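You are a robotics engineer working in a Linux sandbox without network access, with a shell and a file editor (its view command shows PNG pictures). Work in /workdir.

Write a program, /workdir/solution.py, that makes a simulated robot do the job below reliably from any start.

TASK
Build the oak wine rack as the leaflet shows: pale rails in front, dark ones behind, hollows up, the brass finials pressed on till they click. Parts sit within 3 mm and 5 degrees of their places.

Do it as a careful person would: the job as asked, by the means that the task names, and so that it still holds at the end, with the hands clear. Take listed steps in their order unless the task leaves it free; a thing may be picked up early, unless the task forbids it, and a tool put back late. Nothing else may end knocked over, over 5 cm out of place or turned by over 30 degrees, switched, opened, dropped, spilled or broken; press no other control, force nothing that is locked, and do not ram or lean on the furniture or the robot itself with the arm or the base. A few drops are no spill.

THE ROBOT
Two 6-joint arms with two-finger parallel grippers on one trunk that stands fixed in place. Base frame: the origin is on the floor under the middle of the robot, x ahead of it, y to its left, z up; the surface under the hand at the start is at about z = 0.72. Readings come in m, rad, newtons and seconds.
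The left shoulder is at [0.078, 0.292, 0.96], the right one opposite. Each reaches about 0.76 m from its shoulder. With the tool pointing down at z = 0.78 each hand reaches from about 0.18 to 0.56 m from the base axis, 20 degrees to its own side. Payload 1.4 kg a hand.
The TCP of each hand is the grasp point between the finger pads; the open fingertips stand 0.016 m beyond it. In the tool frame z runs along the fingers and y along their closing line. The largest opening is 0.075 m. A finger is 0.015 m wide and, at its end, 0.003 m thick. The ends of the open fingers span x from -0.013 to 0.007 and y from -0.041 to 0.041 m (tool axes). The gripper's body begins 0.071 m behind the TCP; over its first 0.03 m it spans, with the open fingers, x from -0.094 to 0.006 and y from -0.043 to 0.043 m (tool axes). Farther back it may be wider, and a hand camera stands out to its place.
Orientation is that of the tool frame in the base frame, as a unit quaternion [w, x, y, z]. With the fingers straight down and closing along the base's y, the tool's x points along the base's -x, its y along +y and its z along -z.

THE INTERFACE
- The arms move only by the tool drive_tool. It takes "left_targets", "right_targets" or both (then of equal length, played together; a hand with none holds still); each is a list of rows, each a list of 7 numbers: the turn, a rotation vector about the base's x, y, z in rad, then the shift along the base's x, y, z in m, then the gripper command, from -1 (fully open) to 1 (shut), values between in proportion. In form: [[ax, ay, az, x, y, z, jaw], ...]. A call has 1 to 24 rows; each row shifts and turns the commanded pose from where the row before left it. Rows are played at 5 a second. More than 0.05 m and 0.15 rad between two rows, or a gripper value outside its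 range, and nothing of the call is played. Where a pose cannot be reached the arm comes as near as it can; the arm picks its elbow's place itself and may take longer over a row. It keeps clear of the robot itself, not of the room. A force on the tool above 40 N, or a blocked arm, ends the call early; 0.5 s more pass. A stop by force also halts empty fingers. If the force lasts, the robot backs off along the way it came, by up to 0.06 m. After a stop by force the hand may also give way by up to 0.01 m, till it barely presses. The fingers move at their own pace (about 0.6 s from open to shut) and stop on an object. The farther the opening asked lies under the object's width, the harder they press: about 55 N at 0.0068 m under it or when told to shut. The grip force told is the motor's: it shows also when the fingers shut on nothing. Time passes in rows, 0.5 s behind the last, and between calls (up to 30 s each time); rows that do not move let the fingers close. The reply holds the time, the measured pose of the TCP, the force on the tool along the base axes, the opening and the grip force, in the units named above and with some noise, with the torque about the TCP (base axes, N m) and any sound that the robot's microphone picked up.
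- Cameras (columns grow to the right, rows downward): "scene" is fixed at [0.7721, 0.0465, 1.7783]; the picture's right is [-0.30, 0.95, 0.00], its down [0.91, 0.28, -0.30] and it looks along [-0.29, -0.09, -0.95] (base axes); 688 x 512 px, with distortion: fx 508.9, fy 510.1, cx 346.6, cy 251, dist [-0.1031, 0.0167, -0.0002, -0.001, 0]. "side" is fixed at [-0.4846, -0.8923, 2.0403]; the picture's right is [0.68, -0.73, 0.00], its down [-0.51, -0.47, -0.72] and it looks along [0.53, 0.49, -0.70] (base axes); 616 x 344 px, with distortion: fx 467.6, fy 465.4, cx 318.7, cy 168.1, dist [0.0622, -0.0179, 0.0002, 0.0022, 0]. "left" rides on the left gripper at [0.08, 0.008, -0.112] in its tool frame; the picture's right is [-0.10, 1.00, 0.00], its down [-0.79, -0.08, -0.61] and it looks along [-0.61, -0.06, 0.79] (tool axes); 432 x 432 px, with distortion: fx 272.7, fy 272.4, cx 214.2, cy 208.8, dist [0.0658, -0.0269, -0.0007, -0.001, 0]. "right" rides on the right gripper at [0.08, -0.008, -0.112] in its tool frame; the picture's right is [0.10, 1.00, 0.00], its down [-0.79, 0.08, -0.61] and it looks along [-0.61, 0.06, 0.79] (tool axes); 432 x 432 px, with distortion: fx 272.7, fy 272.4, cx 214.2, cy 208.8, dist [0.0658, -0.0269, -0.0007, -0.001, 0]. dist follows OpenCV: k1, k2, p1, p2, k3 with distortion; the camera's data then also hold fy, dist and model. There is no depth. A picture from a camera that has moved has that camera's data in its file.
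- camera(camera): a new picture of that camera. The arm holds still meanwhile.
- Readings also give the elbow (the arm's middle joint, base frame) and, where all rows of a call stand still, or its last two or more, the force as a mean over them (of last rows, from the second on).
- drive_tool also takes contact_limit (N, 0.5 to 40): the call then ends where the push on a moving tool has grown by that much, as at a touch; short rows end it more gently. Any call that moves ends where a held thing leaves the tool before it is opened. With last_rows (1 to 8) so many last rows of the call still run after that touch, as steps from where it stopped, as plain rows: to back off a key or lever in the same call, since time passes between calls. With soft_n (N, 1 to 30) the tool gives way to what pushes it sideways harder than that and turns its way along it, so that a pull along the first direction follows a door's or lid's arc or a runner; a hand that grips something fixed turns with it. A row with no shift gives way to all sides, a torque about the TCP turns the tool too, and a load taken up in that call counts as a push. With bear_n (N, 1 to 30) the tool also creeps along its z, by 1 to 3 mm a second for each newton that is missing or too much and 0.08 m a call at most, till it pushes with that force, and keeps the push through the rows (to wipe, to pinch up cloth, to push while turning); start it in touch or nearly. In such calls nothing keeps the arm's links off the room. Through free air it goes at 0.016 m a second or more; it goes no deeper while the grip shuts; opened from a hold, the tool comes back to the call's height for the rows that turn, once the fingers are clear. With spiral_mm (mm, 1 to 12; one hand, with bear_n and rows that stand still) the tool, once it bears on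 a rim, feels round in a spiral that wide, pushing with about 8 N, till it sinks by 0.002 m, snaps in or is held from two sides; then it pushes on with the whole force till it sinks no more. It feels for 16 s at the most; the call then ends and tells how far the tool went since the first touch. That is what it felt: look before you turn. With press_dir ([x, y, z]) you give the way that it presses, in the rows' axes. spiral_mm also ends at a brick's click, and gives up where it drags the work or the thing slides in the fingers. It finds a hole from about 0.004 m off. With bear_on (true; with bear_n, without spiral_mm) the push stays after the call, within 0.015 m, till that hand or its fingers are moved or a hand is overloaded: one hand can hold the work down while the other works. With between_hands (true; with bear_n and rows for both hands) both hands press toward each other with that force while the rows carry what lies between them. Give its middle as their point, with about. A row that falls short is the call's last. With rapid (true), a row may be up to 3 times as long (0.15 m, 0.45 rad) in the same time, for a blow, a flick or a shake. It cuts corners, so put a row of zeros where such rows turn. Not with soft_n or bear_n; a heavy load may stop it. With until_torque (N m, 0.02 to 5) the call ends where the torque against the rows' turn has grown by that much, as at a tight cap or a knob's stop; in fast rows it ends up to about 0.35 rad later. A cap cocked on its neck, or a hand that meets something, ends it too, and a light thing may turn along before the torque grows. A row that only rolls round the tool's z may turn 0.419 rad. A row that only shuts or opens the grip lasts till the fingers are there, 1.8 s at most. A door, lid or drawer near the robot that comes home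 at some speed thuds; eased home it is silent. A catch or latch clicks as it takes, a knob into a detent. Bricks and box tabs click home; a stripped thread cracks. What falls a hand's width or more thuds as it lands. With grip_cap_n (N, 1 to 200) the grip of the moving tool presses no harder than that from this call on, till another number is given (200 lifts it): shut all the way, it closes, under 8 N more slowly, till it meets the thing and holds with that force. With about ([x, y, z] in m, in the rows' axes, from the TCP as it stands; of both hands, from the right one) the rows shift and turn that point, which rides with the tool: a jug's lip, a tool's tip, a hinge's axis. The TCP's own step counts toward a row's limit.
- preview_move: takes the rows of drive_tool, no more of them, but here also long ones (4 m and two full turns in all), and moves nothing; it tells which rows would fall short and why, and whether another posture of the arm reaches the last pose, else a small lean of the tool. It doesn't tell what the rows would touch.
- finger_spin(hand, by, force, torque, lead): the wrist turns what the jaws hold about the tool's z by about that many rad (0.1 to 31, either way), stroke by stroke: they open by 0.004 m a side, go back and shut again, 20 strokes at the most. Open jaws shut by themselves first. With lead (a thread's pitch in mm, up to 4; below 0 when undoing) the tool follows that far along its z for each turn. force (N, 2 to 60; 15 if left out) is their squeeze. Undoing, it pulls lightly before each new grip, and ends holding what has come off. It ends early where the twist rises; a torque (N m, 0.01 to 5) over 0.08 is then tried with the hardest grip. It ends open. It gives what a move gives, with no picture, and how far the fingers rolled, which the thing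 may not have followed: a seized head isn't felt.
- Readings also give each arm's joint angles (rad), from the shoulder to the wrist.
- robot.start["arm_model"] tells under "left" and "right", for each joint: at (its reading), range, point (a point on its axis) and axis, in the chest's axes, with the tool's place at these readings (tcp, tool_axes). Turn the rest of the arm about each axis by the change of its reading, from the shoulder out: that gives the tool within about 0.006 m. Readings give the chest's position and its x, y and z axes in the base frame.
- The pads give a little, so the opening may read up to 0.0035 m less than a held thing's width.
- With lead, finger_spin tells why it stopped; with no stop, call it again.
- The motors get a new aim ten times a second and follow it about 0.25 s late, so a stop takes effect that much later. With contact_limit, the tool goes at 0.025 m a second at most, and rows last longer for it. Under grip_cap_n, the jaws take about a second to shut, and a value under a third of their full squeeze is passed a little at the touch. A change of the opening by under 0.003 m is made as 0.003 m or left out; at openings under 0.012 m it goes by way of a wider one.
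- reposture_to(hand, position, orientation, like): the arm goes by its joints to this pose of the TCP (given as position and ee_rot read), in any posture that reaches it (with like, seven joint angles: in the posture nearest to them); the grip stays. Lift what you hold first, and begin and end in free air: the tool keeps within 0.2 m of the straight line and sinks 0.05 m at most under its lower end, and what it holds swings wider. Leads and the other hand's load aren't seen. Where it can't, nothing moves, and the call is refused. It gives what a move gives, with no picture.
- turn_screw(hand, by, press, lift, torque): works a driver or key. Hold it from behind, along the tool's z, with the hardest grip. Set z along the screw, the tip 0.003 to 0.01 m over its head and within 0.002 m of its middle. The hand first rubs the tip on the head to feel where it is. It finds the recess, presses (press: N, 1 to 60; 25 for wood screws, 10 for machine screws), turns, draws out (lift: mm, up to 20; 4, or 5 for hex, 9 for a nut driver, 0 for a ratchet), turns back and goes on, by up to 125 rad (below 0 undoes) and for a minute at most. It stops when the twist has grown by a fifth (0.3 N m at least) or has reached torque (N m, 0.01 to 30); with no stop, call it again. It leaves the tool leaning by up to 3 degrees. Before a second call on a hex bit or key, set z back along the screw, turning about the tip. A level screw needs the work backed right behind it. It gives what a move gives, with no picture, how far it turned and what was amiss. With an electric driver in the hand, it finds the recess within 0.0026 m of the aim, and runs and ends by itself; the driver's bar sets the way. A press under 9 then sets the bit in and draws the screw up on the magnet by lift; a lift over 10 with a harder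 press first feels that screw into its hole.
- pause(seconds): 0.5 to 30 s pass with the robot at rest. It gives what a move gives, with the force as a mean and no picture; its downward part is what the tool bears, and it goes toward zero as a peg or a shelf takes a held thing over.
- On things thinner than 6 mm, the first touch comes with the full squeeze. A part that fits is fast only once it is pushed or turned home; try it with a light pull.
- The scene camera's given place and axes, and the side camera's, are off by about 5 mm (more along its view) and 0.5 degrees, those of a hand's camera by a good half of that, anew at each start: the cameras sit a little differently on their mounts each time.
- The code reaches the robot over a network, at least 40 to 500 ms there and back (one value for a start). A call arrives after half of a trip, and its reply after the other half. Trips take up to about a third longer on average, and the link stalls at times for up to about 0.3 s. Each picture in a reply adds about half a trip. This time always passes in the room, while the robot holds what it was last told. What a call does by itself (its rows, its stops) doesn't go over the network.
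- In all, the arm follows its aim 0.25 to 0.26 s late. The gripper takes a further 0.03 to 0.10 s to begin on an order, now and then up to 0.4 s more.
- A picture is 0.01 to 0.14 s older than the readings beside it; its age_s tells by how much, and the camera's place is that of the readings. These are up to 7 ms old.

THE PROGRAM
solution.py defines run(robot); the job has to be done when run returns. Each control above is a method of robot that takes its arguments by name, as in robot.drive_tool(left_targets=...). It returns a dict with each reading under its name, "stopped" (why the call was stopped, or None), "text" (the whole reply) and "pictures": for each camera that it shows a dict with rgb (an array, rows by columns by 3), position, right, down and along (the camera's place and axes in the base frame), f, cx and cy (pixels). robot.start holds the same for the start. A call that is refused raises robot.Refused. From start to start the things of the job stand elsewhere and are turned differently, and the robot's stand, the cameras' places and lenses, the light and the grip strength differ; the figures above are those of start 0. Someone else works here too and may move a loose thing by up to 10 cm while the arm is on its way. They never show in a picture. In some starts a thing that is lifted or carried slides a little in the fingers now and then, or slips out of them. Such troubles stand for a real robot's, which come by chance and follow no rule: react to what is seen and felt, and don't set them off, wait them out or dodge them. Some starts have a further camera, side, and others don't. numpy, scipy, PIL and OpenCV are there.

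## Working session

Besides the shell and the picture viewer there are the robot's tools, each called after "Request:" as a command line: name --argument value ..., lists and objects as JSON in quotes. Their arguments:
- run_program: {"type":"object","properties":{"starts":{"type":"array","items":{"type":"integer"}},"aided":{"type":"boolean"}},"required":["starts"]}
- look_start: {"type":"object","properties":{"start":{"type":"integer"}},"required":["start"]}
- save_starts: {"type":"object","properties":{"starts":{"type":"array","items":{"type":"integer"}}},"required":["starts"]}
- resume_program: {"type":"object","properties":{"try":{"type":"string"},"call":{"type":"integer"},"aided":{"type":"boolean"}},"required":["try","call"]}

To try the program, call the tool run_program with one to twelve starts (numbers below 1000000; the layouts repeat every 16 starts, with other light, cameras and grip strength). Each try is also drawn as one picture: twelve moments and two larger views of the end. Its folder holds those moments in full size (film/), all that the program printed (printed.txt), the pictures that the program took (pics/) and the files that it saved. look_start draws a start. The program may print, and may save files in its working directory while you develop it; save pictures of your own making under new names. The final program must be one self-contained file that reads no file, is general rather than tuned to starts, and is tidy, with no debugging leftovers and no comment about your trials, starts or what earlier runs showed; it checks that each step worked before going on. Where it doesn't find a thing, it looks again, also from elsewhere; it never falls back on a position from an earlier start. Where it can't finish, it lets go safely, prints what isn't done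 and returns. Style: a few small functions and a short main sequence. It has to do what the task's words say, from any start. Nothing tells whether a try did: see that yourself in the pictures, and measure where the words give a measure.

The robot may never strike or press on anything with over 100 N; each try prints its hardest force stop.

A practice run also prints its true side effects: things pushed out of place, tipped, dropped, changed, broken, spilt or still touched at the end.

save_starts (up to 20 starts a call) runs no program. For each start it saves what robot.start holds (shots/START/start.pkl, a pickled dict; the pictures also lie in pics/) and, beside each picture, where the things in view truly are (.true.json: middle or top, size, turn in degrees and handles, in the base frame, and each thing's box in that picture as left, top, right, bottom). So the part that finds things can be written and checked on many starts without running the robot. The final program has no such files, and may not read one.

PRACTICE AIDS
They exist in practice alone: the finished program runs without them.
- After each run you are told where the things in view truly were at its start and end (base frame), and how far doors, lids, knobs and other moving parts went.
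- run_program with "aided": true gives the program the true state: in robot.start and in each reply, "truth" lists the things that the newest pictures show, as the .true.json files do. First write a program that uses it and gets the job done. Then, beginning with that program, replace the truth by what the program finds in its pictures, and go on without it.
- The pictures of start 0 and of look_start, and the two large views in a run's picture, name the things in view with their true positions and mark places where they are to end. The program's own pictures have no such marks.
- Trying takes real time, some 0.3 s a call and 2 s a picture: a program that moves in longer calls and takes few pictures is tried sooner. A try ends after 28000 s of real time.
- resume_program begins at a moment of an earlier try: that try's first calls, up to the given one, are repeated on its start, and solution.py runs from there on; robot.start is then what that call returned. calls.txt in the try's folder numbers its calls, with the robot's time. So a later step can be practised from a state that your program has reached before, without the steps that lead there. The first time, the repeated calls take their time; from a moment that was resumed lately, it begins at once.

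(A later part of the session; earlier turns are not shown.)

```bash
cd /workdir && cat src/j_skills.py src/k_job.py
```

```text
# ---------------------------------------------------------------- taking and fitting parts

PARKED = np.array([0.45, -0.07, 0.15, 1.41, -0.34, 1.31])


@dataclass(eq=False)
class Seat:
    """A place in the rack: the kind of part, the pegs that it goes over, and how deep."""
    kind: str
    pegs: list
    tier: int
    depth: float
    part: Frame = None
    done: bool = False


def rack_seats():
    """The leaflet's steps in order; within a step, the back comes first."""
    seats = []
    for tier in range(3):
        seats += [Seat("dark rail", [0, 1], tier, 42 * MM), Seat("pale rail", [2, 3], tier, 42 * MM)]
        seats += [Seat("post", [k], tier, 18 * MM) for k in range(4) if tier < 2]
    seats += [Seat("tie", [k, k + 2], 2, 18 * MM) for k in (0, 1)]
    return seats + [Seat("finial", [k], 2, 10 * MM) for k in range(4)]


def peg_tips(rig, seat):
    if seat.tier == 0:
        return apply(rig.base.pose, [np.array([*PEGS[k], 58]) * MM for k in seat.pegs])
    posts = [s.part for k in seat.pegs for s in rig.seats if (s.kind, s.pegs, s.tier) == ("post", [k], seat.tier - 1)]
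    return np.array([apply(post.pose, Z * 76 * MM) for post in posts])


def seated_pose(rig, seat):
    """Where the part belongs, going by the pegs as they stand."""
    tips, up = peg_tips(rig, seat), rig.base.pose[:3, 2]
    along = tips[0] - tips[-1] if len(tips) > 1 else rig.base.pose[:3, 0]
    across = unit(np.cross(up, along))
    middle = tips.mean(0) - up * (seat.depth + SHAPES[seat.kind].bounds[0, 2])
    return pose(middle, np.array([np.cross(across, up), across, up]).T)


def mouths(part):
    """The lower openings of a part's holes."""
    half = {"tie": 80 * MM, "pale rail": 110 * MM, "dark rail": 110 * MM}.get(part.kind, 0)
    T = part.pose
    return apply(T, [[x, 0, part.shape.bounds[0, 2] * np.sign(T[2, 2])] for x in ((-half, half) if half else (0,))])


def park(rig, arm):
    goal = PARKED * [arm.sign, 1, 1, 1, arm.sign, arm.sign]
    if np.abs(goal - arm.q).max() > 0.1:
        rig.travel(arm, goal, None if arm.held else 0.075)


def seen(rig, cameras, part):
    """Look at a part; returns whether it is about where it was thought to be, or hidden in the fingers."""
    share = support(rig.look(cameras, [part]), part)
    return bool(part.carrier) if share is None else share > 0.35


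def insist_on(rig, cameras, part):
    if not seen(rig, cameras, part):
        raise Trouble(f"the {part.kind} is not seen where it should be", part)


def grasp(rig, part, hold):
    """Shut the fingers on a part that lies between them; from then on it rides with the hand."""
    arm, grip = hold.arm, hold.grip
    rig.drive(arm, [arm.aim], grip.width + 0.002, rest=0)
    rig.drive(arm, [arm.aim], 0.0)
    if abs(arm.opening + 0.001 - grip.width) > 0.004:
        raise Trouble(f"the {part.kind} is not between the fingers")
    off = gap(inv(arm.pose) @ part.pose @ hold.twin, inv(grip.tool))
    local = nudge(inv(grip.tool), off * [1, 0, 1, not grip.pickable, 1, not grip.pickable])
    askew = np.array([0.6, 1, 0.6]) if grip.pickable else 1.5
    part.reset(local, spread([0.8 * MM, 0.4 * MM, 0.8 * MM], askew * DEG), arm)
    arm.held, arm.grip, arm.mishaps = part, grip, 0


def close_in(rig, part, hold, cameras):
    """Bring the open fingers round a part, looking at it on the way."""
    arm, planned = hold.arm, part.pose
    for back in (0.018, 0.0):
        insist_on(rig, cameras, part)
        if not part.carrier and np.linalg.norm(gap(part.pose, planned)[:3]) > 0.006:
            raise Trouble(f"the {part.kind} has been moved")
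        rig.slide(arm, backed(part.pose @ hold.tool, back))
    if rig.settle_at(arm, part.pose @ hold.tool) > 0.005:
        raise Trouble(f"the hand does not get round the {part.kind}")


def pick(rig, part, hold):
    arm = hold.arm
    part.loosen(RESTING / 10)
    rig.travel(arm, arm.joints_for(backed(part.pose @ hold.tool, 0.045)), hold.grip.opening)
    close_in(rig, part, hold, [arm.side])
    grasp(rig, part, hold)
    rig.slide(arm, raised(arm.pose, 0.04))
    rig.look([arm.side], [part])


def hand_over(rig, giver, meeting):
    part, hold, taker = giver.held, meeting.take, meeting.take.arm
    rig.travel(giver, meeting.q)
    rig.travel(taker, taker.joints_for(backed(part.pose @ hold.tool, 0.045)), hold.grip.opening)
    close_in(rig, part, hold, [taker.side, giver.side])
    grasp(rig, part, hold)
    giver.held = None
    rig.drive(giver, [giver.aim], giver.grip.opening + 0.008)
    rig.slide(giver, backed(giver.pose, 0.045))
    rig.look([taker.side, giver.side], [part])


def sight_doubt(eyes, points, things):
    """How uncertain the points' level places stay when seen from these eyes."""
    knowledge = np.tile(np.eye(3), (len(points), 1, 1))
    for eye in eyes:
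        rays, far = unit(points - eye[:3, 3]), np.linalg.norm(points - eye[:3, 3], axis=1)
        x, y, z = (rays @ eye[:3, :3]).T
        framed = (np.abs(x) < 0.7 * z) & (y > -0.7 * z) & (y < 0.05 * z)
        shown = framed & (cast(things, eye[:3, 3], rays)[0] > far - 0.02)
        knowledge += (shown / far ** 2)[:, None, None] * (np.eye(3) - rays[:, None] * rays[:, :, None])
    return np.linalg.inv(knowledge)[:, [0, 1, 2], [0, 1, 2]].mean(0) @ [1, 1, 0.3]


def viewpoints(point):
    """Poses of a hand's camera that show a point above the fingers."""
    angles = itertools.product(range(0, 360, 15), (20, 35, 50, 65), (-70, -35, 0, 35, 70))
    sights = Rotation.from_euler("ZYX", list(angles), degrees=True).as_matrix() @ np.array([Y, Z, X]).T
    return np.array([pose(point - far * R[:, 2], R @ turn(-0.33 * X)) for far in (0.22, 0.28, 0.35) for R in sights])


def watch(rig, arm, points, bodies, eyes=()):
    """Bring a free hand to where its camera adds most to the other eyes, clear of these bodies."""
    cameras = viewpoints(points.mean(0))
    q = arm.joints_for(cameras @ inv(arm.camera.local))
    things = rig.obstacles(arm) + bodies
    costs = arm.effort(q[:, None]) * 0.03 + 0.01 * apart(q, arm.q)
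    screens = [thing for thing in things if not thing.as_read] + [other.held for other in rig.arms if other.held]
    best = (np.inf, None)
    for k in np.argsort(costs)[:150]:
        if costs[k] < best[0] and arm.room(q[k], arm.opening, things) >= 0.02:
            best = min(best, (costs[k] + sight_doubt([*eyes, cameras[k]], points, screens), k))
    if best[1] is not None:
        rig.travel(arm, q[best[1]])
    return [arm.side] * (best[1] is not None)


def aim_errors(rig, arm, seat, offset):
    """How far the holes would miss the pegs if the shoulder alone lowered them; also their height and tilt."""
    part, tips, errors, slopes = arm.held, peg_tips(rig, seat), [], []
    for mouth in mouths(part):
        J = arm.jacobian(mouth)
        miss = min(tips - mouth, key=np.linalg.norm)
        rows = np.array([[1, 0, -J[0, 1] / J[2, 1]], [0, 1, -J[1, 1] / J[2, 1]], [0, 0, 0.4]]) / np.sqrt(len(tips))
        errors.append(rows @ (miss + offset * [1, 1, 0]) + rows[2] * offset[2])
        slopes.append(rows @ J[:3])
    up = part.pose[:3, 2] * np.sign(part.pose[2, 2])
    return np.concatenate(errors + [0.04 * np.cross(up, rig.base.pose[:3, 2])[:2]]), np.vstack(slopes + [0.04 * J[3:5]])


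def sunk(rig, part, seat):
    """How far each hole has come down over its peg."""
    return peg_tips(rig, seat)[:, 2].mean() - mouths(part)[:, 2]


def astray(rig, part, seat):
    """How far the worst hole is beside its peg."""
    return np.linalg.norm((mouths(part)[:, None] - peg_tips(rig, seat))[..., :2], axis=2).min(1).max()


def engage(rig, arm, seat, twin, cameras):
    """Get the holes of the held part over the pegs' tips and a little way down."""
    part = arm.held
    for attempt in range(5):
        aside = np.r_[rig.random.normal(size=2), 0] * 0.4 * MM * (attempt > 1)
        errors = functools.partial(aim_errors, rig, arm, seat, Z * 0.004 + aside)
        rig.slide(arm, raised(seated_pose(rig, seat), seat.depth + 0.006) @ twin @ inv(part.local), 0.04)
        for _ in range(4):
            rig.look(cameras, [part])
            before = arm.aim
            if np.linalg.norm(errors()[0]) > 0.0011:
                rig.settle(arm, errors, 0.0008)
            if arm.aim is before:
                break
        if arm.strained():
            break
        arm.aim = arm.q + 0.3 * (arm.aim - arm.q)
        lever = -arm.jacobian(part.pose[:3, 3])[2, 1]
        for longest in (0.02, 0.004, 0.004, 0.004):
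            if sunk(rig, part, seat).min() < 0.005:
                rig.step(arm, np.eye(6)[1] * min(0.007 - sunk(rig, part, seat).min(), longest) / lever, free=False)
        if sunk(rig, part, seat).min() > 0.004:
            return
    raise Trouble(f"the {part.kind} does not go over its pegs")


def let_go(rig, arm, rests_at, drop):
    """Open the hand and draw it back; the part is to drop by so much."""
    part, arm.held = arm.held, None
    part.reset(rests_at, spread([0.5 * MM, 0.5 * MM, 1 * MM + drop / 10], 0.004 + drop / 3))
    rig.drive(arm, [arm.aim], arm.grip.opening)
    rig.slide(arm, backed(arm.pose, 0.045))


def place(rig, seat, hold):
    """Fit the held part over its pegs while the other hand watches."""
    arm, part = hold.arm, hold.arm.held

    def tool(height):
        return raised(seated_pose(rig, seat), height) @ hold.twin @ inv(part.local)

    rig.travel(arm, arm.joints_for(tool(seat.depth + 0.02)))
    ahead = [thing for back in (0, 0.045) for thing in arm.bulk(arm.joints_for(backed(tool(hold.short), back)))]
    points = np.vstack([peg_tips(rig, seat) + Z * z for z in (-0.008, 0.008)])
    cameras = [arm.side] + watch(rig, rig.other(arm), points, ahead, [arm.camera.pose])
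    insist_on(rig, cameras + ["scene"] * (len(seat.pegs) > 1), part)
    engage(rig, arm, seat, hold.twin, cameras)
    rig.slide(arm, tool(hold.short), 0.025, free=False)
    if not seen(rig, cameras, part) or sunk(rig, part, seat).min() < 0.004 or astray(rig, part, seat) > 0.007:
        raise Trouble(f"the {part.kind} has not gone over its pegs")
    seat.part = part
    let_go(rig, arm, seated_pose(rig, seat) @ hold.twin, seat.depth - sunk(rig, part, seat).min())
    insist_on(rig, cameras, part)


def fingertip(tool):
    """The lowest point on the end of the shut fingers, in the tool's frame."""
    return np.array([np.clip(-40 * tool[2, 0], -6.5, 6.5), 0, 16]) * MM


def pressing_pose(rig, point):
    """The arm and tool pose whose shut fingertips bear on a point from above with the least give in the joints."""
    tools = [pose(R=turn(Z * yaw * DEG) @ turn(-Y * pitch * DEG) @ turn(X * lean * DEG) @ DOWN)
             for yaw, pitch, lean in itertools.product(range(-180, 180, 10), range(-10, 80, 4), (-15, 0, 15))]
    tools, options = np.array([pose(point - apply(tool, fingertip(tool))) @ tool for tool in tools]), []
    for arm in rig.arms:
        q = arm.joints_for(np.stack([tools, raised(tools, 0.02)], 1))
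        costs = 0.3 * arm.effort(q) + 0.3 * tools[:, 2, 2]
        for k in np.flatnonzero(costs < np.inf):
            give = np.linalg.norm(jacobian(arm.links(q[k, 0])[:, 0], point)[2] / STIFFNESS)
            options.append((100 * give + costs[k], arm, tools[k]))
    for _, arm, tool in sorted(options, key=first):
        if arm.room(arm.joints_for(raised(tool, 0.012)), 0, rig.obstacles()) > 0.007:
            return arm, tool
    raise Trouble("no hand can press there")


def push_down(rig, arm, force):
    """Raise the push of the fingertips to this force and take it off again; a firm one may end as a blocked move."""
    lead = -force * arm.jacobian(apply(arm.pose, fingertip(arm.pose)))[2] / STIFFNESS
    with contextlib.suppress(Trouble):
        rig.drive(arm, [arm.aim + share * lead for share in (0.15, 0.4, 0.7, 1, 1, 1, 0.6, 0.3, 0)], rapid=True)


def press(rig, part, spot, travel, forces):
    """Push a spot on a part down with the shut fingertips, ever harder till something snaps."""
    arm, tool = pressing_pose(rig, apply(part.pose, spot))
    park(rig, rig.other(arm))
    rig.travel(arm, arm.joints_for(raised(tool, 0.02)), 0.0)
    for force in (*forces, None):
        rig.look([arm.side], [part])
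        if force is None or rig.snapped:
            break
        tool = pose(apply(part.pose, spot) - apply(tool, fingertip(tool))) @ tool
        rig.slide(arm, raised(tool, 0.003))
        rig.settle_at(arm, raised(tool, 0.003))
        rig.slide(arm, raised(tool, -travel), 0.02, free=False)
        push_down(rig, arm, force)
        rig.slide(arm, raised(tool, 0.02))
        part.loosen(spread([0, 0, travel], travel / 0.5))


def drive_home(rig, seat):
    """Press a finial till it snaps, and any other part where it sits high."""
    part = seat.part
    heights = seat.depth - sunk(rig, part, seat)
    if seat.kind == "finial":
        if not rig.snapped:
            press(rig, part, Z * 13.3 * MM, 0.002, (19, 25, 31, 37))
        if not rig.snapped:
            raise Trouble("the finial does not click", part)
        seat.done = True
    elif heights.max() > 0.0025:
        inboard = 0.8 * apply(inv(part.pose), mouths(part)[heights.argmax()])[0]
        press(rig, part, [inboard, 0, part.shape.bounds[-1, 2] * np.sign(part.pose[2, 2])], heights.max(), (8,))
    else:
        seat.done = True
# ---------------------------------------------------------------- the job

UNSEEN = Shape([box((-260, 200), (-450, 450), (-60, 120), "table")])


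def on_base(rig, part):
    """Points on a part's surface in the base's frame."""
    return apply(inv(rig.base.pose) @ part.pose, part.shape.skin)


def surroundings(rig):
    """The table and, as a slope close behind the mat, the leaflet; a part that lies there pushes the slope back."""
    points = max([on_base(rig, part) / MM for part in rig.loose()] + [np.zeros((1, 3))], key=lambda p: p[:, 0].max())
    ys, feet = [-900, *(points[:, 1].mean() + [-200, 200]), 900], [135, max(135, points[:, 0].max() + 20), 135]
    slopes = [[(x, y, z) for x, z in ((foot, -18), (foot + 365, -18), (foot + 365, 600)) for y in ys[k:k + 2]]
              for k, foot in enumerate(feet)]
    solids = [box((-260, 600), (-900, 900), (-60, -18), "table")] + [convex(np.array(s) * MM, "table") for s in slopes]
    return Thing("surroundings", Shape(solids), rig.base.pose)


def take_stock(rig, name):
    """Take a picture, forget the loose parts that it contradicts, and look in it for all that are lost."""
    view = rig.view(name)
    edges = rig.study([view])
    if name == "scene":
        rig.records.clear()
    if (support(edges) or 0) < 0.55:
        return False
    for part in rig.loose():
        if part not in rig.unchecked and support(edges, part, 40) is not None and support(edges, part) < 0.3:
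            rig.lose(part)
    rig.records.append(Record(view, rig.base))
    for kind in COUNTS:
        find_parts(rig, view, kind)
    rig.fixtures[-1] = surroundings(rig)
    return True


def survey(rig, spot, arm=None):
    """Look with a hand's camera at a place on the mat, keeping above all that may stand there."""
    points = apply(rig.base.pose, np.add(spot, [(0.04, 0, 0), (-0.04, 0, 0), (0, 0.04, 0), (0, -0.04, 0)]))
    arm = arm or rig.arms[int(points[:, 1].mean() < 0)]
    park(rig, rig.other(arm))
    for _ in range(2):
        if watch(rig, arm, points, [Thing("unseen", UNSEEN, rig.base.pose)]) and take_stock(rig, arm.side):
            return True
        arm.shunned.append(arm.q)
    return False


def get_bearings(rig):
    """Find the kit, and learn how the arms' readings differ from the truth."""
    rig.fixtures.append(Thing("unseen", UNSEEN, pose(WORKPLACE)))
    for arm in rig.arms:
        rig.find_fingers(arm, rig.robot.start["pictures"][arm.side])
        rig.anchor(arm)
    for arm in sorted(rig.arms, key=lambda arm: -arm.sign * arm.pose[1, 3]):
        park(rig, arm)
    if not any(find_base(rig, rig.view(name)) for name in ("scene", "left", "right", "scene")):
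        raise Trouble("the base board is not in sight")
    rig.fixtures[-1] = surroundings(rig)
    take_stock(rig, "scene")
    for arm in rig.arms:
        spots = [(x, y * arm.sign, 0) for x, y in ((-0.05, 0.05), (-0.15, 0.27), (0, 0.27))]
        looks = [take_stock(rig, arm.side)] + [survey(rig, spot, arm) for spot in spots]
        if sum(looks) < 2:
            raise Trouble(f"the {arm.side} camera does not agree with the others")
    if rig.lost:
        search(rig)


def check_parts(rig):
    """Look from near by at the parts that have been seen only from afar."""
    for _ in range(8):
        if rig.unchecked:
            spot = on_base(rig, rig.unchecked[0]).mean(0)
            survey(rig, spot)
            rig.unchecked = [part for part in rig.unchecked if np.linalg.norm(on_base(rig, part).mean(0) - spot) > 0.02]


def search(rig):
    """Look for lost parts from above, and then from near by, beginning where they were last."""
    for arm in rig.arms:
        park(rig, arm)
    take_stock(rig, "scene")
    spots = [np.array([x, y, 0]) for x in (-0.17, -0.03, 0.11) for y in (-0.4, -0.24, -0.08, 0.08, 0.24, 0.4)]
    while spots and not any(arm.held for arm in rig.arms):
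        check_parts(rig)
        if not rig.lost:
            break
        last = on_base(rig, rig.lost[-1]).mean(0)
        spots.sort(key=lambda spot: np.linalg.norm(spot - last))
        survey(rig, spots.pop(0))


def seat_holds(rig, seat, arm, grips):
    shorts = (0, 0.01, 0.02, 0.03) if seat.depth > 0.04 else (0,)
    return holds(arm, seat.kind, grips, seated_pose(rig, seat), seat.depth + 0.02, rig.obstacles(), shorts)


def through_cost(hold, offers):
    """What it costs to go on to the seat without changing this hold."""
    return min((offer.cost for offer in offers if (offer.arm, offer.grip) == (hold.arm, hold.grip)), default=9)


def picks_at(rig, part, place, grips):
    things, grips = rig.obstacles(but=[part]), [grip for grip in grips if grip.pickable]
    return [hold for arm in rig.arms for hold in holds(arm, part.kind, grips, place, 0.04, things)]


def passable(rig, picks, offers):
    """The picks from which the part can be passed to an offered hold, with what that costs, the easiest first."""
    distinct = {(hold.arm, hold.grip): (cost, part, hold) for cost, part, hold in reversed(picks)}
    for cost, part, hold in sorted(distinct.values(), key=first)[:30]:
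        if meeting := find_meeting(rig, hold.arm, hold.grip, part.kind, offers, rig.obstacles(but=[part])):
            yield cost + meeting.cost, part, hold


def room_between(part, other, rise=0.0):
    return clearance([still(other)], apply(raised(part.pose, rise), part.shape.skin), enough=0.1)


def possible_picks(rig, parts):
    """Holds on those of the parts that no other lies on; tighter ones only where there are no easier."""
    parts = [part for part in parts
             if all(other is part or room_between(part, other, 0.01) > -0.004 for other in rig.loose())]
    tiers = ([(part, hold) for part in parts for hold in picks_at(rig, part, part.pose, grips_of(part.kind, spare))]
             for spare in SPARES)
    return next(filter(None, tiers), [])


def has_strayed(rig, part):
    """Whether a part lies on the base board or off the mat."""
    points = on_base(rig, part)
    return (np.abs(points[:, :2]) < [0.1, 0.125]).all(1).any() or off_mat(points).max() > 0.01


def choose_pick(rig, seat, offers):
    """The part and the hold that lead most easily to a hold at the seat; else a part that is in the way, or None."""
    goal, parts = peg_tips(rig, seat).mean(0), rig.loose(seat.kind)
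    picks = possible_picks(rig, [part for part in parts if has_strayed(rig, part)]) or possible_picks(rig, parts)
    if not picks:
        rooms = {other: min((room_between(part, other) for part in parts), default=1) for other in rig.loose()}
        picks = possible_picks(rig, [other for other in rooms if rooms[other] < 0.03])
        return min(picks, key=lambda pick: 100 * rooms[pick[0]] + pick[1].cost, default=None)
    picks = [(hold.cost + 5 * np.linalg.norm((part.pose[:3, 3] - goal)[:2]), part, hold) for part, hold in picks]
    picks.sort(key=first)
    plans = [(cost + hold.grip.cost + through_cost(hold, offers), part, hold) for cost, part, hold in picks]
    if min(map(first, plans)) > picks[0][0] + 1.6:
        plans += itertools.islice(passable(rig, picks, offers), 6)
    return min(plans, key=first)[1:]


def present_grip(arm):
    return Grip(inv(arm.held.local), arm.grip.width, 0, arm.grip.pickable)


def deliver(rig, seat, arm, offers):
    """Bring the held part to its seat, by way of the other hand where that is easier; else lay it down more handily."""
    for passes in range(3):
        grip, other = present_grip(arm), rig.other(arm)
        own = seat_holds(rig, seat, arm, [grip])
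        park(rig, other)
        easy = own and own[0].cost < 1.5
        meeting = None if easy else find_meeting(rig, arm, grip, seat.kind, offers, rig.obstacles())
        if own and not (meeting and meeting.cost < own[0].cost and not passes):
            return place(rig, seat, own[0])
        if not meeting and not passes:
            from_above = [way for way in grips_of(seat.kind, SPARES[0]) if way.pickable and way.tool[2, 2] < -0.5]
            detours = [Hold(other, way, None, 0) for way in from_above]
            meeting = find_meeting(rig, arm, grip, seat.kind, rig.random.permutation(detours), rig.obstacles())
        if not meeting:
            break
        hand_over(rig, arm, meeting)
        arm = other
    put_down(rig, arm, offers)


def free_places(rig, part):
    """Poses in which a part could rest on the mat clear of all else, in random order."""
    things = rig.obstacles()
    tilts = [0] if part.kind == "tie" else [tilt for tilt in RESTS[part.kind] if (part.kind, tilt) != ("finial", 180)]
    grid = np.arange(-0.19, 0.11, 0.02), np.arange(-0.34, 0.35, 0.02), range(0, 360, 45), tilts
    for x, y, yaw, tilt in rig.random.permutation(list(itertools.product(*grid))):
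        T = pose([x, y, 0], turn(Z * yaw * DEG)) @ at_rest(part.shape, tilt)
        on_mat = (np.abs(apply(T, part.shape.bounds)[:, :2] + [0.045, 0]) < [0.16, 0.335]).all()
        if on_mat and clearance(things, apply(rig.base.pose @ raised(T, 0.02), part.shape.skin)) > 0.019:
            yield rig.base.pose @ T


def put_down(rig, arm, offers=()):
    """Lay the held part on the mat, if possible so that it can be picked up for one of the offered holds."""
    part, things = arm.held, rig.obstacles()
    wanted, options = list(dict.fromkeys(offer.grip for offer in offers)), []
    places = ((T, hold) for T in free_places(rig, part)
              for hold in holds(arm, part.kind, [present_grip(arm)], T, 0.04, things, (0, 0.005, 0.015, 0.03)))
    for T, hold in itertools.islice(places, 30):
        onward = [again.cost + through_cost(again, offers) for again in picks_at(rig, part, T, wanted)]
        options.append((hold.cost - T[2, 2] + min(onward, default=9), T, hold))
    if not options:
        raise Trouble(f"there is no room to put the {part.kind} down")
    _, T, hold = min(options, key=first)
    rig.travel(arm, arm.joints_for(raised(T, 0.04) @ hold.tool))
    rig.look([arm.side], [part])
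    rig.slide(arm, raised(T, hold.short - 0.001) @ hold.twin @ inv(part.local), 0.04, free=False)
    let_go(rig, arm, T @ hold.twin, hold.short)
    part.loosen(RESTING)
    rig.unchecked.append(part)


def fetch(rig, seat, offers):
    """Pick up a part for the seat, or one that keeps the hands from it."""
    take_stock(rig, "scene")
    check_parts(rig)
    choice = choose_pick(rig, seat, offers)
    if not choice:
        search(rig)
        choice = choose_pick(rig, seat, offers)
    if not choice:
        raise Impasse(f"no {seat.kind} can be picked up")
    part, hold = choice
    park(rig, rig.other(hold.arm))
    pick(rig, part, hold)


def work_on(rig, seat):
    """Take a seat as far towards done as all goes well."""
    if not seat.part:
        offers = [hold for arm in rig.arms for hold in seat_holds(rig, seat, arm, grips_of(seat.kind, SPARES[0]))]
        offers.sort(key=lambda hold: hold.cost + hold.grip.cost)
        if not any(arm.held for arm in rig.arms):
            fetch(rig, seat, offers)
        arm = next(arm for arm in rig.arms if arm.held)
        if arm.held.kind == seat.kind and arm.mishaps < 3:
            deliver(rig, seat, arm, offers)
        else:
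            put_down(rig, arm)
    if seat.part:
        drive_home(rig, seat)


def seen_again(rig, part):
    """Look at a fitted part from other places; returns whether it is there."""
    for arm in rig.arms * 2:
        park(rig, rig.other(arm))
        if seen(rig, watch(rig, arm, apply(part.pose, part.shape.bounds), []) + ["scene"], part):
            return True
        arm.shunned.append(arm.q)
    return False


def get_clear(rig, arm, rise):
    """Lift a held part off what it touches, or open an empty hand and draw it back."""
    arm.shunned.append(arm.q)
    arm.mishaps += 1
    if arm.held and arm.opening < max(arm.grip.width - 0.008, 0.004):
        rig.lose(arm.held)
        arm.held = None
    if arm.room(arm.q, arm.opening, rig.obstacles(None if arm.held else arm), arm.held) < 0.01:
        with contextlib.suppress(Trouble):
            if not arm.held and arm.opening > 0.008:
                rig.drive(arm, [arm.aim], max(arm.opening, 0.044))
            rig.slide(arm, raised(arm.pose, rise) if arm.held else backed(arm.pose, 0.04), free=False)
    rig.anchor(arm)


def recover(rig, seat, doubtful):
    """Get the hands clear and find out how things lie now."""
    for arm in sorted(rig.arms, key=lambda arm: bool(arm.held)):
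        get_clear(rig, arm, seat.depth + 0.01)
    if doubtful in rig.parts and not doubtful.carrier and not (doubtful is seat.part and seen_again(rig, doubtful)):
        rig.lose(doubtful)
        seat.part = None
    search(rig)


def fill(rig, seat):
    """Work on a seat, getting over troubles on the way; returns whether it is done."""
    rig.snapped = False
    for arm in rig.arms:
        arm.shunned.clear()
    for _ in range(10):
        try:
            work_on(rig, seat)
        except Trouble as trouble:
            print(f"{seat.kind}, tier {seat.tier + 1}: {trouble}")
            with contextlib.suppress(Trouble):
                recover(rig, seat, trouble.part)
        if seat.done:
            break
    return seat.done


def leave(rig):
    """Lay down what is still held, and take the hands away."""
    for arm in sorted(rig.arms, key=lambda arm: bool(arm.held)):
        for _ in range(3):
            try:
                if arm.held:
                    put_down(rig, arm)
                park(rig, arm)
                break
            except Trouble:
                get_clear(rig, arm, 0.05)


def run(robot):
    rig = Rig(robot)
    try:
        get_bearings(rig)
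        for seat in rig.seats:
            if not fill(rig, seat) and seat.kind != "finial":
                break
    except (Trouble, Impasse) as trouble:
        print(trouble)
    leave(rig)
    undone = [f"{seat.kind} (tier {seat.tier + 1})" for seat in rig.seats if not seat.done]
    print("Not done: " + ", ".join(undone) if undone else "The rack is built.")
```

```bash
cd /workdir && cat src/b_shapes.py src/e_kit.py src/h_rig.py
```

```text
# ---------------------------------------------------------------- shapes

PALETTE = {"grey": (140, 140, 135), "green": (112, 132, 72), "pale": (240, 198, 150), "dark": (150, 98, 66),
           "oak": (215, 145, 78), "brass": (225, 180, 75), "table": (212, 178, 125), "hole": (45, 30, 15),
           "black": (45, 43, 43)}


def line(a, b):
    return np.linspace(a, b, max(3, int(np.linalg.norm(np.subtract(b, a)) / MM + 0.37)))


def ring(centre, u, v):
    angle = np.linspace(0, 2 * np.pi, max(24, int(2 * np.pi * np.linalg.norm(u) / MM)))[:, None]
    return centre + np.cos(angle) * u + np.sin(angle) * v


def beads(lines):
    """Rows of point, step to the next point and number on its polyline."""
    rows = [np.c_[(p[1:] + p[:-1]) / 2, np.diff(p, axis=0), np.arange(len(p) - 1) - len(p) // 2] for p in lines]
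    return np.vstack(rows + [np.zeros((0, 7))])


class Solid:
    """The space within some planes and, if it has a radius, round a centre or an axis; less its cuts."""

    def __init__(self, corners, colour, planes=np.zeros((0, 4)), radius=0.0, axis=np.zeros(3), creases=(), cuts=()):
        self.corners, self.colour, self.planes, self.cuts = np.asarray(corners, float), colour, planes, cuts
        self.radius, self.axis, self.creases = radius, axis, creases
        self.centre = (self.corners.min(0) + self.corners.max(0)) / 2
        self.reach = np.linalg.norm(self.corners - self.centre, axis=1).max()
        self.radial = np.eye(3) - np.outer(axis, axis)

    def span(self, origin, rays):
        """Where each ray enters and leaves, and the normal where it enters."""
        near, far, normal = np.full(len(rays), -9.0), np.full(len(rays), 9.0), np.zeros_like(rays)
        if self.radius:
            d, c = rays @ self.radial, (origin - self.centre) @ self.radial
            a, b = (d * d).sum(1) + 1e-12, d @ c
            disc = b * b - a * (c @ c - self.radius ** 2)
            root = np.sqrt(np.maximum(disc, 0))
            near, far = (-b - root) / a, np.where(disc > 0, (root - b) / a, -9.0)
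            normal = (c + near[:, None] * d) / self.radius
        if len(self.planes):
            facing = rays @ self.planes[:, :3].T + 1e-12
            t = -(self.planes[:, :3] @ origin + self.planes[:, 3]) / facing
            enter = np.where(facing < 0, t, -9.0)
            normal = np.where(enter.max(1, keepdims=True) > near[:, None], self.planes[enter.argmax(1), :3], normal)
            near, far = np.maximum(near, enter.max(1)), np.minimum(far, np.where(facing > 0, t, 9.0).min(1))
        return near, far, normal

    def hit(self, origin, rays):
        """Distance, normal and colour of the first surface on each ray."""
        near, far, normal = self.span(origin, rays)
        colour = np.tile(np.array(PALETTE[self.colour], float), (len(rays), 1))
        for cut in self.cuts:
            enter, leave, _ = cut.span(origin, rays)
            inside = (enter < near + 1e-5) & (near < leave)
            near = np.where(inside, leave + 1e-5, near)
            normal[inside] = unit((cut.centre - origin - near[inside, None] * rays[inside]) @ cut.radial)
            colour[inside] = PALETTE[cut.colour]
        return np.where((near < far) & (near > 0), near, np.inf), normal, colour

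    def distance(self, points):
        """How far each point is outside at least, cuts aside; below zero inside."""
        outside = self.planes[:, :3] @ points.T + self.planes[:, 3:]
        if self.radius:
            outside = np.vstack([outside, np.linalg.norm(self.radial @ (points - self.centre).T, axis=0) - self.radius])
        if self.radius or len(self.planes) == 6:
            return np.minimum(outside.max(0), 0) + np.linalg.norm(np.maximum(outside, 0), axis=0)
        return outside.max(0)

    def room(self, points, radii, enough):
        """The least room between the solid and balls round the points, if that is less than enough."""
        rooms = self.distance(points) - radii
        for cut in self.cuts if rooms.min() < enough else ():
            rooms = np.maximum(rooms, -cut.distance(points) - radii)
        return rooms.min()

    def hull_points(self):
        if self.axis.any():
            return np.vstack([crease[::4] for crease in self.creases])
        if self.radius:
            directions = [d for d in itertools.product((-1, 0, 1), repeat=3) if any(d)]
            return self.centre + self.radius * unit(np.array(directions))
        return self.corners

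    def outline(self, eye):
        """The rounded edges as seen from eye, as polylines."""
        sight = (eye - self.centre) @ self.radial
        out, ratio = unit(sight), min(self.radius / (np.linalg.norm(sight) + 1e-9), 0.99)
        foot, width = self.centre + self.radius * ratio * out, self.radius * np.sqrt(1 - ratio ** 2)
        u = unit(np.cross(out, self.axis + [1e-6, 2e-6, 3e-6]))
        if not self.axis.any():
            return [ring(foot, width * u, width * np.cross(out, u))]
        along = self.axis * np.ptp(self.corners @ self.axis) / 2
        return [line(foot + s * width * u - along, foot + s * width * u + along) for s in (-1, 1)]


def convex(corners, colour, cuts=()):
    hull = ConvexHull(corners)
    creases = [line(*hull.points[np.delete(face, k)]) for i, face in enumerate(hull.simplices)
               for k, j in enumerate(hull.neighbors[i])
               if j > i and hull.equations[i, :3] @ hull.equations[j, :3] < 0.999]
    planes = np.unique(hull.equations.round(7) + 0.0, axis=0)
    return Solid(corners, colour, planes, creases=creases, cuts=cuts)


def box(x, y, z, colour, cuts=()):
    """A box between pairs of bounds, in mm."""
    return convex(np.array(list(itertools.product(x, y, z))) * MM, colour, cuts)


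def rod(a, b, radius, colour="hole", cuts=()):
    """A cylinder along one of the axes, from a to b, in mm."""
    a, b, radius = np.array(a) * MM, np.array(b) * MM, radius * MM
    axis = unit(b - a)
    u, v = np.roll(axis, 1) * radius, np.roll(axis, 2) * radius
    corners = [end + s * u + t * v for end in (a, b) for s in (-1, 1) for t in (-1, 1)]
    planes = np.array([[*-axis, axis @ a], [*axis, -axis @ b]])
    return Solid(corners, colour, planes, radius, axis, [ring(a, u, v), ring(b, u, v)], cuts)


def ball(centre, radius, colour, top=None):
    """A ball, in mm, with its top cut flat if that is given."""
    centre, radius = np.array(centre) * MM, radius * MM
    corners = centre + radius * np.vstack([np.eye(3), -np.eye(3)])
    if top is None:
        return Solid(corners, colour, radius=radius)
    flat = np.sqrt(radius ** 2 - (top * MM - centre[2]) ** 2)
    return Solid(corners, colour, np.array([[*Z, -top * MM]]), radius, creases=[ring(Z * top * MM, X * flat, Y * flat)])


class Shape:
    """A union of solids."""

    def __init__(self, solids, lines=()):
        self.solids = solids
        edges = [beads(lines)]
        for solid in solids:
            own = beads(solid.creases)
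            for cut in solid.cuts:
                rim = beads(cut.creases)
                own = np.vstack([own[cut.distance(own[:, :3]) > 1e-5], rim[solid.distance(rim[:, :3]) < 1e-5]])
            edges.append(own)
        self.edges = np.vstack(edges)
        self.lows, self.highs = (np.array([f(solid.corners, 0) for solid in solids]) for f in (np.min, np.max))
        self.bounds = np.array(list(itertools.product(*zip(self.lows.min(0), self.highs.max(0)))))

    def edges_from(self, eye):
        rounded = [(solid, beads(solid.outline(eye))) for solid in self.solids if solid.radius]
        return np.vstack([self.edges] + [rows[solid.distance(rows[:, :3]) < 1e-4] for solid, rows in rounded])

    def distance(self, points):
        return np.min([solid.distance(points) for solid in self.solids], 0)

    def skin(self):
        """Points on the surface, some 7 mm apart; cuts aside."""
        corners, faces = [], []
        for solid in self.solids:
            hull = ConvexHull(solid.hull_points())
            corners.append(hull.points)
            for face in hull.points[hull.simplices]:
                n = int(np.ptp(face, axis=0).max() / (4 * MM)) + 1
                faces.append(np.array([(i, j, n - i - j) for i in range(n + 1) for j in range(n + 1 - i)]) / n @ face)
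        points = np.vstack(corners + [self.edges[:, :3]] + faces)
        points = points[self.distance(points) > -0.5 * MM]
        return points[np.unique(np.floor(points / (9 * MM)), axis=0, return_index=True)[1]]


def spine(shape, pitch):
    """Points along the middle of a shape."""
    low, high = shape.bounds[0], shape.bounds[-1]
    half = np.eye(3)[np.argmax(high - low)] * ((high - low).max() / 2 - 0.007)
    return (low + high) / 2 + np.linspace(-half, half, int(2 * half.max() / pitch) + 2)


@dataclass(eq=False)
class Thing:
    kind: str
    shape: Shape
    pose: np.ndarray = field(default_factory=pose)
    berth: float = 0.0
    as_read: bool = False


def cast(things, origin, rays):
    """Distance, index of the thing, normal and colour of what each ray meets first."""
    dist, index = np.full(len(rays), np.inf), np.full(len(rays), -1)
    normal, colour = np.zeros_like(rays), np.zeros_like(rays)
    for i, thing in enumerate(things):
        T = thing.pose
        R = T[:3, :3]
        eye, local = apply(inv(T), origin), rays @ R
        for solid in thing.shape.solids:
            sight = solid.centre - eye
            slack = sight @ sight - solid.reach ** 2
            close = np.flatnonzero(local @ sight > (np.sqrt(slack) if slack > 0 else -9))
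            if len(close):
                t, n, c = solid.hit(eye, local[close])
                nearer = t < dist[close]
                k = close[nearer]
                dist[k], index[k], normal[k], colour[k] = t[nearer], i, n[nearer] @ R.T, c[nearer]
    return dist, index, normal, colour


def clearance(things, points, radii=0.0, enough=0.02):
    """The least room between the things and balls of these radii round the points, up to enough."""
    least, radii = enough, np.broadcast_to(radii, len(points))
    columns, widest = np.ascontiguousarray(points.T), radii.max()
    lowest, highest = columns.min(1), columns.max(1)
    for thing in things:
        T, slack = thing.pose, widest + max(least, 0) + thing.berth
        corners = apply(T, thing.shape.bounds)
        low, high = corners.min(0) - slack, corners.max(0) + slack
        if (low > highest).any() or (high < lowest).any():
            continue
        near = np.flatnonzero(((columns > low[:, None]) & (columns < high[:, None])).all(0))
        if len(near):
            local, shape = T[:3, :3].T @ (columns[:, near] - T[:3, 3:]), thing.shape
            overlap = (shape.lows - slack < local.max(1)).all(1) & (shape.highs + slack > local.min(1)).all(1)
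            for k in np.flatnonzero(overlap):
                least = min(least, shape.solids[k].room(local.T, radii[near] + thing.berth, least))
    return least
# ---------------------------------------------------------------- the kit (mm, from the leaflet)

PEGS = [(x, y) for x in (80, -80) for y in (110, -110)]


def peg(x, y, foot, top, colour):
    return [rod((x, y, foot), (x, y, top - 2), 5, colour), rod((x, y, top - 2), (x, y, top), 3, colour)]


def base_shape():
    """The mat with the jig, the base board and its dowels; the origin is on the mat under the board's middle."""
    solids = [box((-210, 120), (-374, 374), (-18, 0), "grey"), box((-99.7, 99.7), (-124.7, 124.7), (0, 15.8), "green")]
    for s in (-1, 1):
        solids += [box((s * 101, s * 110), (-14, 14), (0, 8), "pale"),
                   box((-14, 14), (s * 126, s * 135), (0, 8), "pale")]
        for t in (-1, 1):
            solids += peg(s * 80, t * 110, 15.8, 58, "pale")
            solids += [box((s * 101, s * 110), (t * 101, t * 135), (0, 8), "pale"),
                       box((s * 76, s * 101), (t * 126, t * 135), (0, 8), "pale"),
                       box((-183, -143), (s * 110 + t * 46, s * 110 + t * 54), (0, 9), "pale")]
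    return Shape(solids)


def rail_shape(colour, half):
    radius = (half ** 2 + 12 ** 2) / 24
    cuts = [rod((s * 110, 0, -12), (s * 110, 0, 12), 5.5) for s in (-1, 1)]
    cuts += [rod((s * 48, -12, radius), (s * 48, 12, radius), radius, colour) for s in (-1, 1)]
    lips = [line(np.array([x, -12, 12]) * MM, np.array([x, 12, 12]) * MM)
            for s in (-1, 1) for x in (s * 48 - half, s * 48 + half)]
    return Shape([box((-125, 125), (-12, 12), (-12, 12), colour, cuts)], lips)


BASE = base_shape()
SHAPES = {
    "pale rail": rail_shape("pale", 16.25),
    "dark rail": rail_shape("dark", 28.6),
    "post": Shape([rod((0, 0, -34), (0, 0, 34), 12, "oak", [rod((0, 0, -34), (0, 0, -14), 5.5)]),
                   *peg(0, 0, 34, 76, "oak")]),
    "tie": Shape([box((-92, 92), (-12, 12), (-4, 4), "green", [rod((x, 0, -4), (x, 0, 4), 5.5) for x in (-80, 80)])]),
    "finial": Shape([rod((0, 0, -15), (0, 0, -4.5), 11, "brass", [rod((0, 0, -15), (0, 0, -5), 5.3)]),
                     rod((0, 0, -4.5), (0, 0, 0.5), 6.5, "brass"), ball((0, 0, 5.5), 10.5, "brass", top=13.3)]),
}
COUNTS = {"dark rail": 3, "pale rail": 3, "post": 8, "tie": 2, "finial": 4}
WEIGHTS = {"pale rail": 0.8, "dark rail": 0.8, "post": 0.2, "tie": 0.2, "finial": 0.3}
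# ---------------------------------------------------------------- both arms and the cameras

TABLE = 0.72
WORKPLACE = np.array([0.5, 0, TABLE + 18 * MM])
RESTING = spread([2 * MM, 2 * MM, 0], [0, 0, 0.02])
CREEPING = spread([0.2 * MM, 0.1 * MM, 0.2 * MM], np.array([0.1, 0.3, 0.1]) * DEG)
SLIPPING = spread([2 * MM, 0.2 * MM, 2 * MM], np.array([0.5, 3, 0.5]) * DEG)
REACH = np.array([1.0, 1.0, 0.8, 0.5, 0.4, 0.3])


class Trouble(Exception):
    """A step did not go as planned; that may put a part's place in doubt."""

    def __init__(self, why, part=None):
        super().__init__(why)
        self.part = part


class Impasse(Exception):
    """The job cannot go on."""


def still(part):
    """A part as a thing that stays where it is now believed to be."""
    return Thing(part.kind, part.shape, part.pose)


def apart(a, b):
    """The distance between joint angles, each weighted by how much of the arm it moves."""
    return np.linalg.norm((a - b) * REACH, axis=-1)


def between(a, b, step):
    """Rows of joint angles from a to b."""
    return np.linspace(a, b, int(apart(a, b) / step) + 2)


def find_path(start, goal, free, random):
    """Joint waypoints from start to goal whose legs are all free, by growing a tree from each end."""
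    if free(start, goal):
        return [start, goal]
    trees = [[[start]], [[goal]]]
    for k in range(400):
        grown, other = trees[k % 2], trees[1 - k % 2]
        wish = start + (goal - start) * random.uniform(-0.1, 1.1)
        wish += random.normal(size=6) * (0.1 + k / 400) / REACH ** 0.5
        wish = np.clip(wish, LIMITS[0] + 0.15, LIMITS[1] - 0.15)
        branch = min(grown, key=lambda path: apart(path[-1], wish))
        tip = branch[-1] + (wish - branch[-1]) * min(1, random.uniform(0.1, 0.6) / apart(branch[-1], wish))
        if free(branch[-1], tip):
            grown.append(branch + [tip])
            partner = min(other, key=lambda path: apart(path[-1], tip))
            if free(partner[-1], tip):
                return shorten((grown[-1] + partner[::-1])[::-1 if k % 2 else 1], free)
    return None


def shorten(path, free):
    """The path without the waypoints that can be skipped."""
    if len(path) < 3:
        return path
    onward = next((k for k in range(len(path) - 1, 1, -1) if free(path[0], path[k])), 1)
    return [path[0]] + shorten(path[onward:], free)


def improve(path, free, hazard, random):
    """Bend a joint path bit by bit so that it stays free and gathers less hazard on its way."""
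    def cost(*points):
        return sum(apart(a, b) * hazard(np.linspace(a, b, 9)[1::2]).mean() for a, b in zip(points, points[1:]))

    for longest, size in ((1.0, 0.25), (0.4, 0.12), (0.25, 0.06)):
        path = [point for a, b in zip(path, path[1:]) for point in between(a, b, longest)[:-1]] + path[-1:]
        for k in random.permutation(list(range(1, len(path) - 1)) * 40):
            a, old, b = path[k - 1:k + 2]
            new = old + ((a + b) / 2 - old) * random.uniform() ** 2 + random.normal(size=6) * size * random.uniform()
            if margin(new) > 0.1 and cost(a, new, b) < cost(a, old, b) and free(a, new) and free(new, b):
                path[k] = new
    return path


def paced(path, speed):
    """A joint path cut into rows that start and end gently."""
    fine = np.vstack([between(a, b, 0.004) for a, b in zip(path, path[1:])])
    tools = link_poses(fine)[6]
    shifts = np.linalg.norm(np.diff(tools[:, :3, 3], axis=0), axis=1)
    turns = Rotation.from_matrix(tools[1:, :3, :3] @ tools[:-1, :3, :3].transpose(0, 2, 1)).magnitude()
    gone = np.r_[0, np.cumsum(np.maximum(shifts, turns / 3))]
    count = int(1.3 * gone[-1] / (0.2 * speed)) + 1
    share = np.arange(1, count + 1) / count
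    share -= 0.3 * np.sin(2 * np.pi * share) / (2 * np.pi)
    return np.stack([np.interp(share * gone[-1], gone, column) for column in fine.T], 1)


class Rig:
    """The robot with all that it believes about itself and the kit."""

    def __init__(self, robot):
        self.robot, self.belief, self.random = robot, Belief(32), np.random.default_rng(0)
        self.arms = [Arm(self.belief, robot.start, side) for side in ("left", "right")]
        self.overhead = Frame(self.belief, View(robot.start["pictures"]["scene"]).pose, spread(6 * MM, 0.6 * DEG))
        chest = pose(robot.start["chest position"])
        self.fixtures = [Thing("stand", STAND, chest), Thing("stand", STAND, chest, berth=0.01, as_read=True)]
        self.base = Frame(self.belief, pose(-Z), np.zeros((6, 6)), None, "base", BASE)
        self.lost = [Frame(self.belief, pose(), RESTING, None, kind, SHAPES[kind])
                     for kind, count in COUNTS.items() for _ in range(count)]
        self.parts, self.unchecked, self.records, self.seats = [], [], [], rack_seats()
        self.reply, self.snapped = robot.start, False

    def other(self, arm):
        return self.arms[arm is self.arms[0]]

    def obstacles(self, arm=None, but=()):
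        """All that an arm must keep clear of; with no arm given, all but the arms."""
        carriers = (None, self.other(arm)) if arm else (None,)
        parts = [part for part in self.parts if part not in but and part.carrier in carriers]
        return [still(part) for part in [self.base] + parts] + self.fixtures + (self.other(arm).bulk() if arm else [])

    def known(self):
        return [still(part) for part in [self.base] + self.parts]

    def loose(self, kind=None):
        """The known parts that are neither held nor fitted."""
        fitted = [seat.part for seat in self.seats]
        return [part for part in self.parts if part not in fitted and not part.carrier and kind in (None, part.kind)]

    def lose(self, part):
        self.parts.remove(part)
        self.unchecked = [other for other in self.unchecked if other is not part]
        self.lost.append(part)
        part.reset(part.pose, RESTING)

    def order(self, control, **arguments):
        """Make a move and take in its readings; returns why it ended early, if it did."""
        try:
            reply = self.reply = control(**arguments)
        except self.robot.Refused as refusal:
            return str(refusal)
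        self.snapped |= "snap" in str(reply.get("heard"))
        for arm in self.arms:
            arm.read(read_pose(reply, arm.side), arm.angles(reply[arm.side + "_joint angles"]), 0.0007)
            arm.opening = reply[arm.side + "_gripper_width"]
        return reply["stopped"] or next((name for name in reply if "out of reach" in name), None)

    def drive(self, arm, aims, opening=None, rest=2, rapid=False):
        """Aim at rows of joint angles, then rest for some rows."""
        arm.asked = arm.asked if opening is None else opening
        commands = [np.clip(aim + arm.brace(aim), LIMITS[0] + 0.002, LIMITS[1] - 0.002) for aim in aims]
        tools = link_poses(np.vstack([arm.command] + commands + commands[-1:] * rest))[6]
        rows = []
        for a, b in zip(tools, tools[1:]):
            shift, angle = np.split(gap(b, a), 2)
            count = int(max(np.linalg.norm(shift) / 0.049, np.linalg.norm(angle) / 0.148) / (3 if rapid else 1)) + 1
            rows += [[*(angle / count).tolist(), *(shift / count).tolist(), max(1 - arm.asked / 0.0375, -1.0)]] * count
        for k in range(0, len(rows), 24):
            if why := self.order(self.robot.drive_tool, **{arm.side + "_targets": rows[k:k + 24]}, rapid=rapid):
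                self.anchor(arm)
                raise Trouble(why)
        arm.aim, arm.command = aims[-1], commands[-1]

    def follow(self, arm, path, speed, opening=None):
        """Go along joint waypoints, leading each joint by what its friction holds it back."""
        rows, lead, aims = paced([arm.q, *path], speed), np.clip(arm.aim - arm.q, -2.5 * LAG, 2.5 * LAG), []
        for a, b in zip(np.vstack([arm.q, rows]), rows):
            lead = lead + (arm.lag(np.sign(b - a)) - lead) * np.clip(np.abs(b - a) / 0.003, 0, 1)
            aims.append(b + lead)
        self.drive(arm, aims, opening)

    def slide(self, arm, goal, speed=0.06, free=True):
        """Go in a straight line to a true pose of the tool."""
        tool, before = arm.pose, arm.q
        path = arm.joints_for(np.array([nudge(tool, share * gap(goal, tool)) for share in np.linspace(0.2, 1, 5)]))
        if margin(path).min() < 0:
            raise Trouble("out of reach")
        self.follow(arm, path, speed)
        if free:
            arm.learn_lags(before)

    def step(self, arm, change, free=True):
        """Turn some joints a little, and leave the others stuck."""
        lead, lag, before = arm.aim - arm.q, arm.lag(np.sign(change)), arm.q
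        self.drive(arm, [arm.aim + change + np.where(lag * lead >= 0.6 * lag ** 2, 0, 0.9 * lag - lead)])
        if free:
            arm.learn_lags(before)

    def settle(self, arm, errors, tolerance):
        """Shrink errors, given with their slopes by the joints, by the few joints whose jerks cost least."""
        for _ in range(10):
            error, J = errors()
            if np.linalg.norm(error) < tolerance or arm.strained():
                break
            plans = []
            for used in itertools.product((0, 1), repeat=6):
                change = np.linalg.solve((J * used).T @ (J * used) + 0.03 ** 2 * np.eye(6), (J * used).T @ error)
                jerks = J * used * JERK * np.where(change * (arm.aim - arm.q) > 0, 1, 1.5)
                plans.append((((error - J @ change) ** 2).sum() + (jerks ** 2).sum(), change))
            cost, change = min(plans, key=lambda plan: plan[0])
            if cost > 0.85 * error @ error:
                break
            self.step(arm, np.where(np.abs(change) > 1e-6, change, 0))
        return np.linalg.norm(errors()[0])

    def settle_at(self, arm, goal, tolerance=0.0018):
        weights = np.repeat([1, 0.06], 3)

        def errors():
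            return gap(goal, arm.pose) * weights, arm.jacobian(arm.pose[:3, 3]) * weights[:, None]

        return self.settle(arm, errors, tolerance)

    def anchor(self, arm):
        """Command the arm by an absolute pose, so that its command is known again."""
        q = np.clip(arm.q, LIMITS[0] + 0.02, LIMITS[1] - 0.02)
        tool = arm.foot @ link_poses(q)[6, 0]
        quaternion = np.roll(Rotation.from_matrix(tool[:3, :3]).as_quat(), 1)
        self.order(self.robot.reposture_to, hand=arm.side, position=tool[:3, 3].tolist(),
                   orientation=quaternion.tolist(), like=list(self.reply[arm.side + "_joint angles"]))
        arm.aim = arm.command = q

    def hazard(self, shape, poses):
        """How bad a fall would be from each pose: high up, near the mat's edge, into the rack, onto what can tip."""
        to_base, points = inv(self.base.pose), spine(shape, 0.08)
        points = carry(to_base @ poses, points).reshape(len(poses), -1, 3)
        level = points[..., :2]
        outside = np.linalg.norm(np.maximum(np.abs(level - [-0.03, 0]) - [0.1, 0.28], 0), axis=2)
        inside = np.clip(([0.1, 0.15] - np.abs(level)).min(2) / 0.04, 0, 1) * (points.shape[1] < 3)
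        tippy = [apply(to_base, part.pose[:3, 3])[:2] for part in self.loose() if part.kind in ("post", "finial")]
        crowded = sum(np.exp(-((level - spot) ** 2).sum(2) / 0.05 ** 2) for spot in tippy)
        return ((0.5 + points[..., 2] / 0.1) * (1 + outside / 0.05 + inside + crowded)).mean(1)

    def plan(self, arm, goal, opening):
        """Joint waypoints that keep the arm and its load clear of everything, and the load low over the mat."""
        things, ends, load = self.obstacles(arm), np.array([arm.q, goal]), arm.held
        rooms = np.array([arm.room(end, opening, things, load) for end in ends]) - 0.002

        def free(growth, a, b):
            rows = between(a, b, 0.03)
            spare = (rooms + growth * apart(rows[:, None], ends)).min(1, keepdims=True)
            ample = 0.015 + growth / 8 * (1 + len(arm.shunned))
            return arm.room(rows, opening, things, load, np.minimum(spare, ample)) > 0

        def hazard(rows):
            return self.hazard(load.shape, arm.links(rows)[6] @ load.local)

        for clear in (functools.partial(free, growth) for growth in (0.1, 0.03, 0)):
            if path := find_path(arm.q, goal, clear, self.random):
                return improve(path, clear, hazard, self.random) if load else path
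        raise Trouble("no free way")

    def travel(self, arm, goal, opening=None):
        """Go to joint angles, gently with a load."""
        if margin(goal) < 0:
            raise Trouble("out of reach")
        path = self.plan(arm, goal, max(arm.opening, opening or 0))
        arm.lags = (arm.lags + LAG) / 2
        self.follow(arm, path[1:], 0.1 if arm.held else 0.18, opening)
        if arm.strained():
            raise Trouble(f"the {arm.side} arm is held back")

    def view(self, name):
        """A new picture, with what the robot covers in it masked."""
        view = View(self.robot.camera(camera=name)["pictures"][name], self.overhead)
        for arm in self.arms:
            if arm.side == name:
                arm.read(view.pose @ inv(arm.mount), arm.q, 0.0002)
                view.camera = arm.camera
        view.pose = view.camera.pose
        view.blot(view.free, [thing for arm in self.arms for thing in arm.body()[-1 if arm.side == name else 0:]])
        return view

    def look(self, names, watched=()):
        """Take pictures and correct the belief by them; returns the edges that were sought."""
        return self.study([self.view(name) for name in names], watched)

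    def study(self, views, watched=()):
        for part in watched:
            part.loosen(CREEPING if part.carrier else RESTING / 100)
        cameras = [view.camera for view in views]
        doubts = [(arm.drift, np.diag(DRIFT ** 2)) for arm in self.arms if arm.camera in cameras]
        doubts += [(part.slot, SLIPPING if part.carrier else RESTING) for part in watched]
        return best_fit(self.belief, views, [self.base] + self.parts, watched, doubts, 4 if watched else 8)

    def find_fingers(self, arm, picture):
        """Learn how a hand's camera sits from where it shows the fingers."""
        view = View(picture, arm.camera)
        fit(self.belief, [view], lambda view, _: FingerEdges(view, arm), (20, 14, 10, 7, 5, 3, 2, 2, 2))
```

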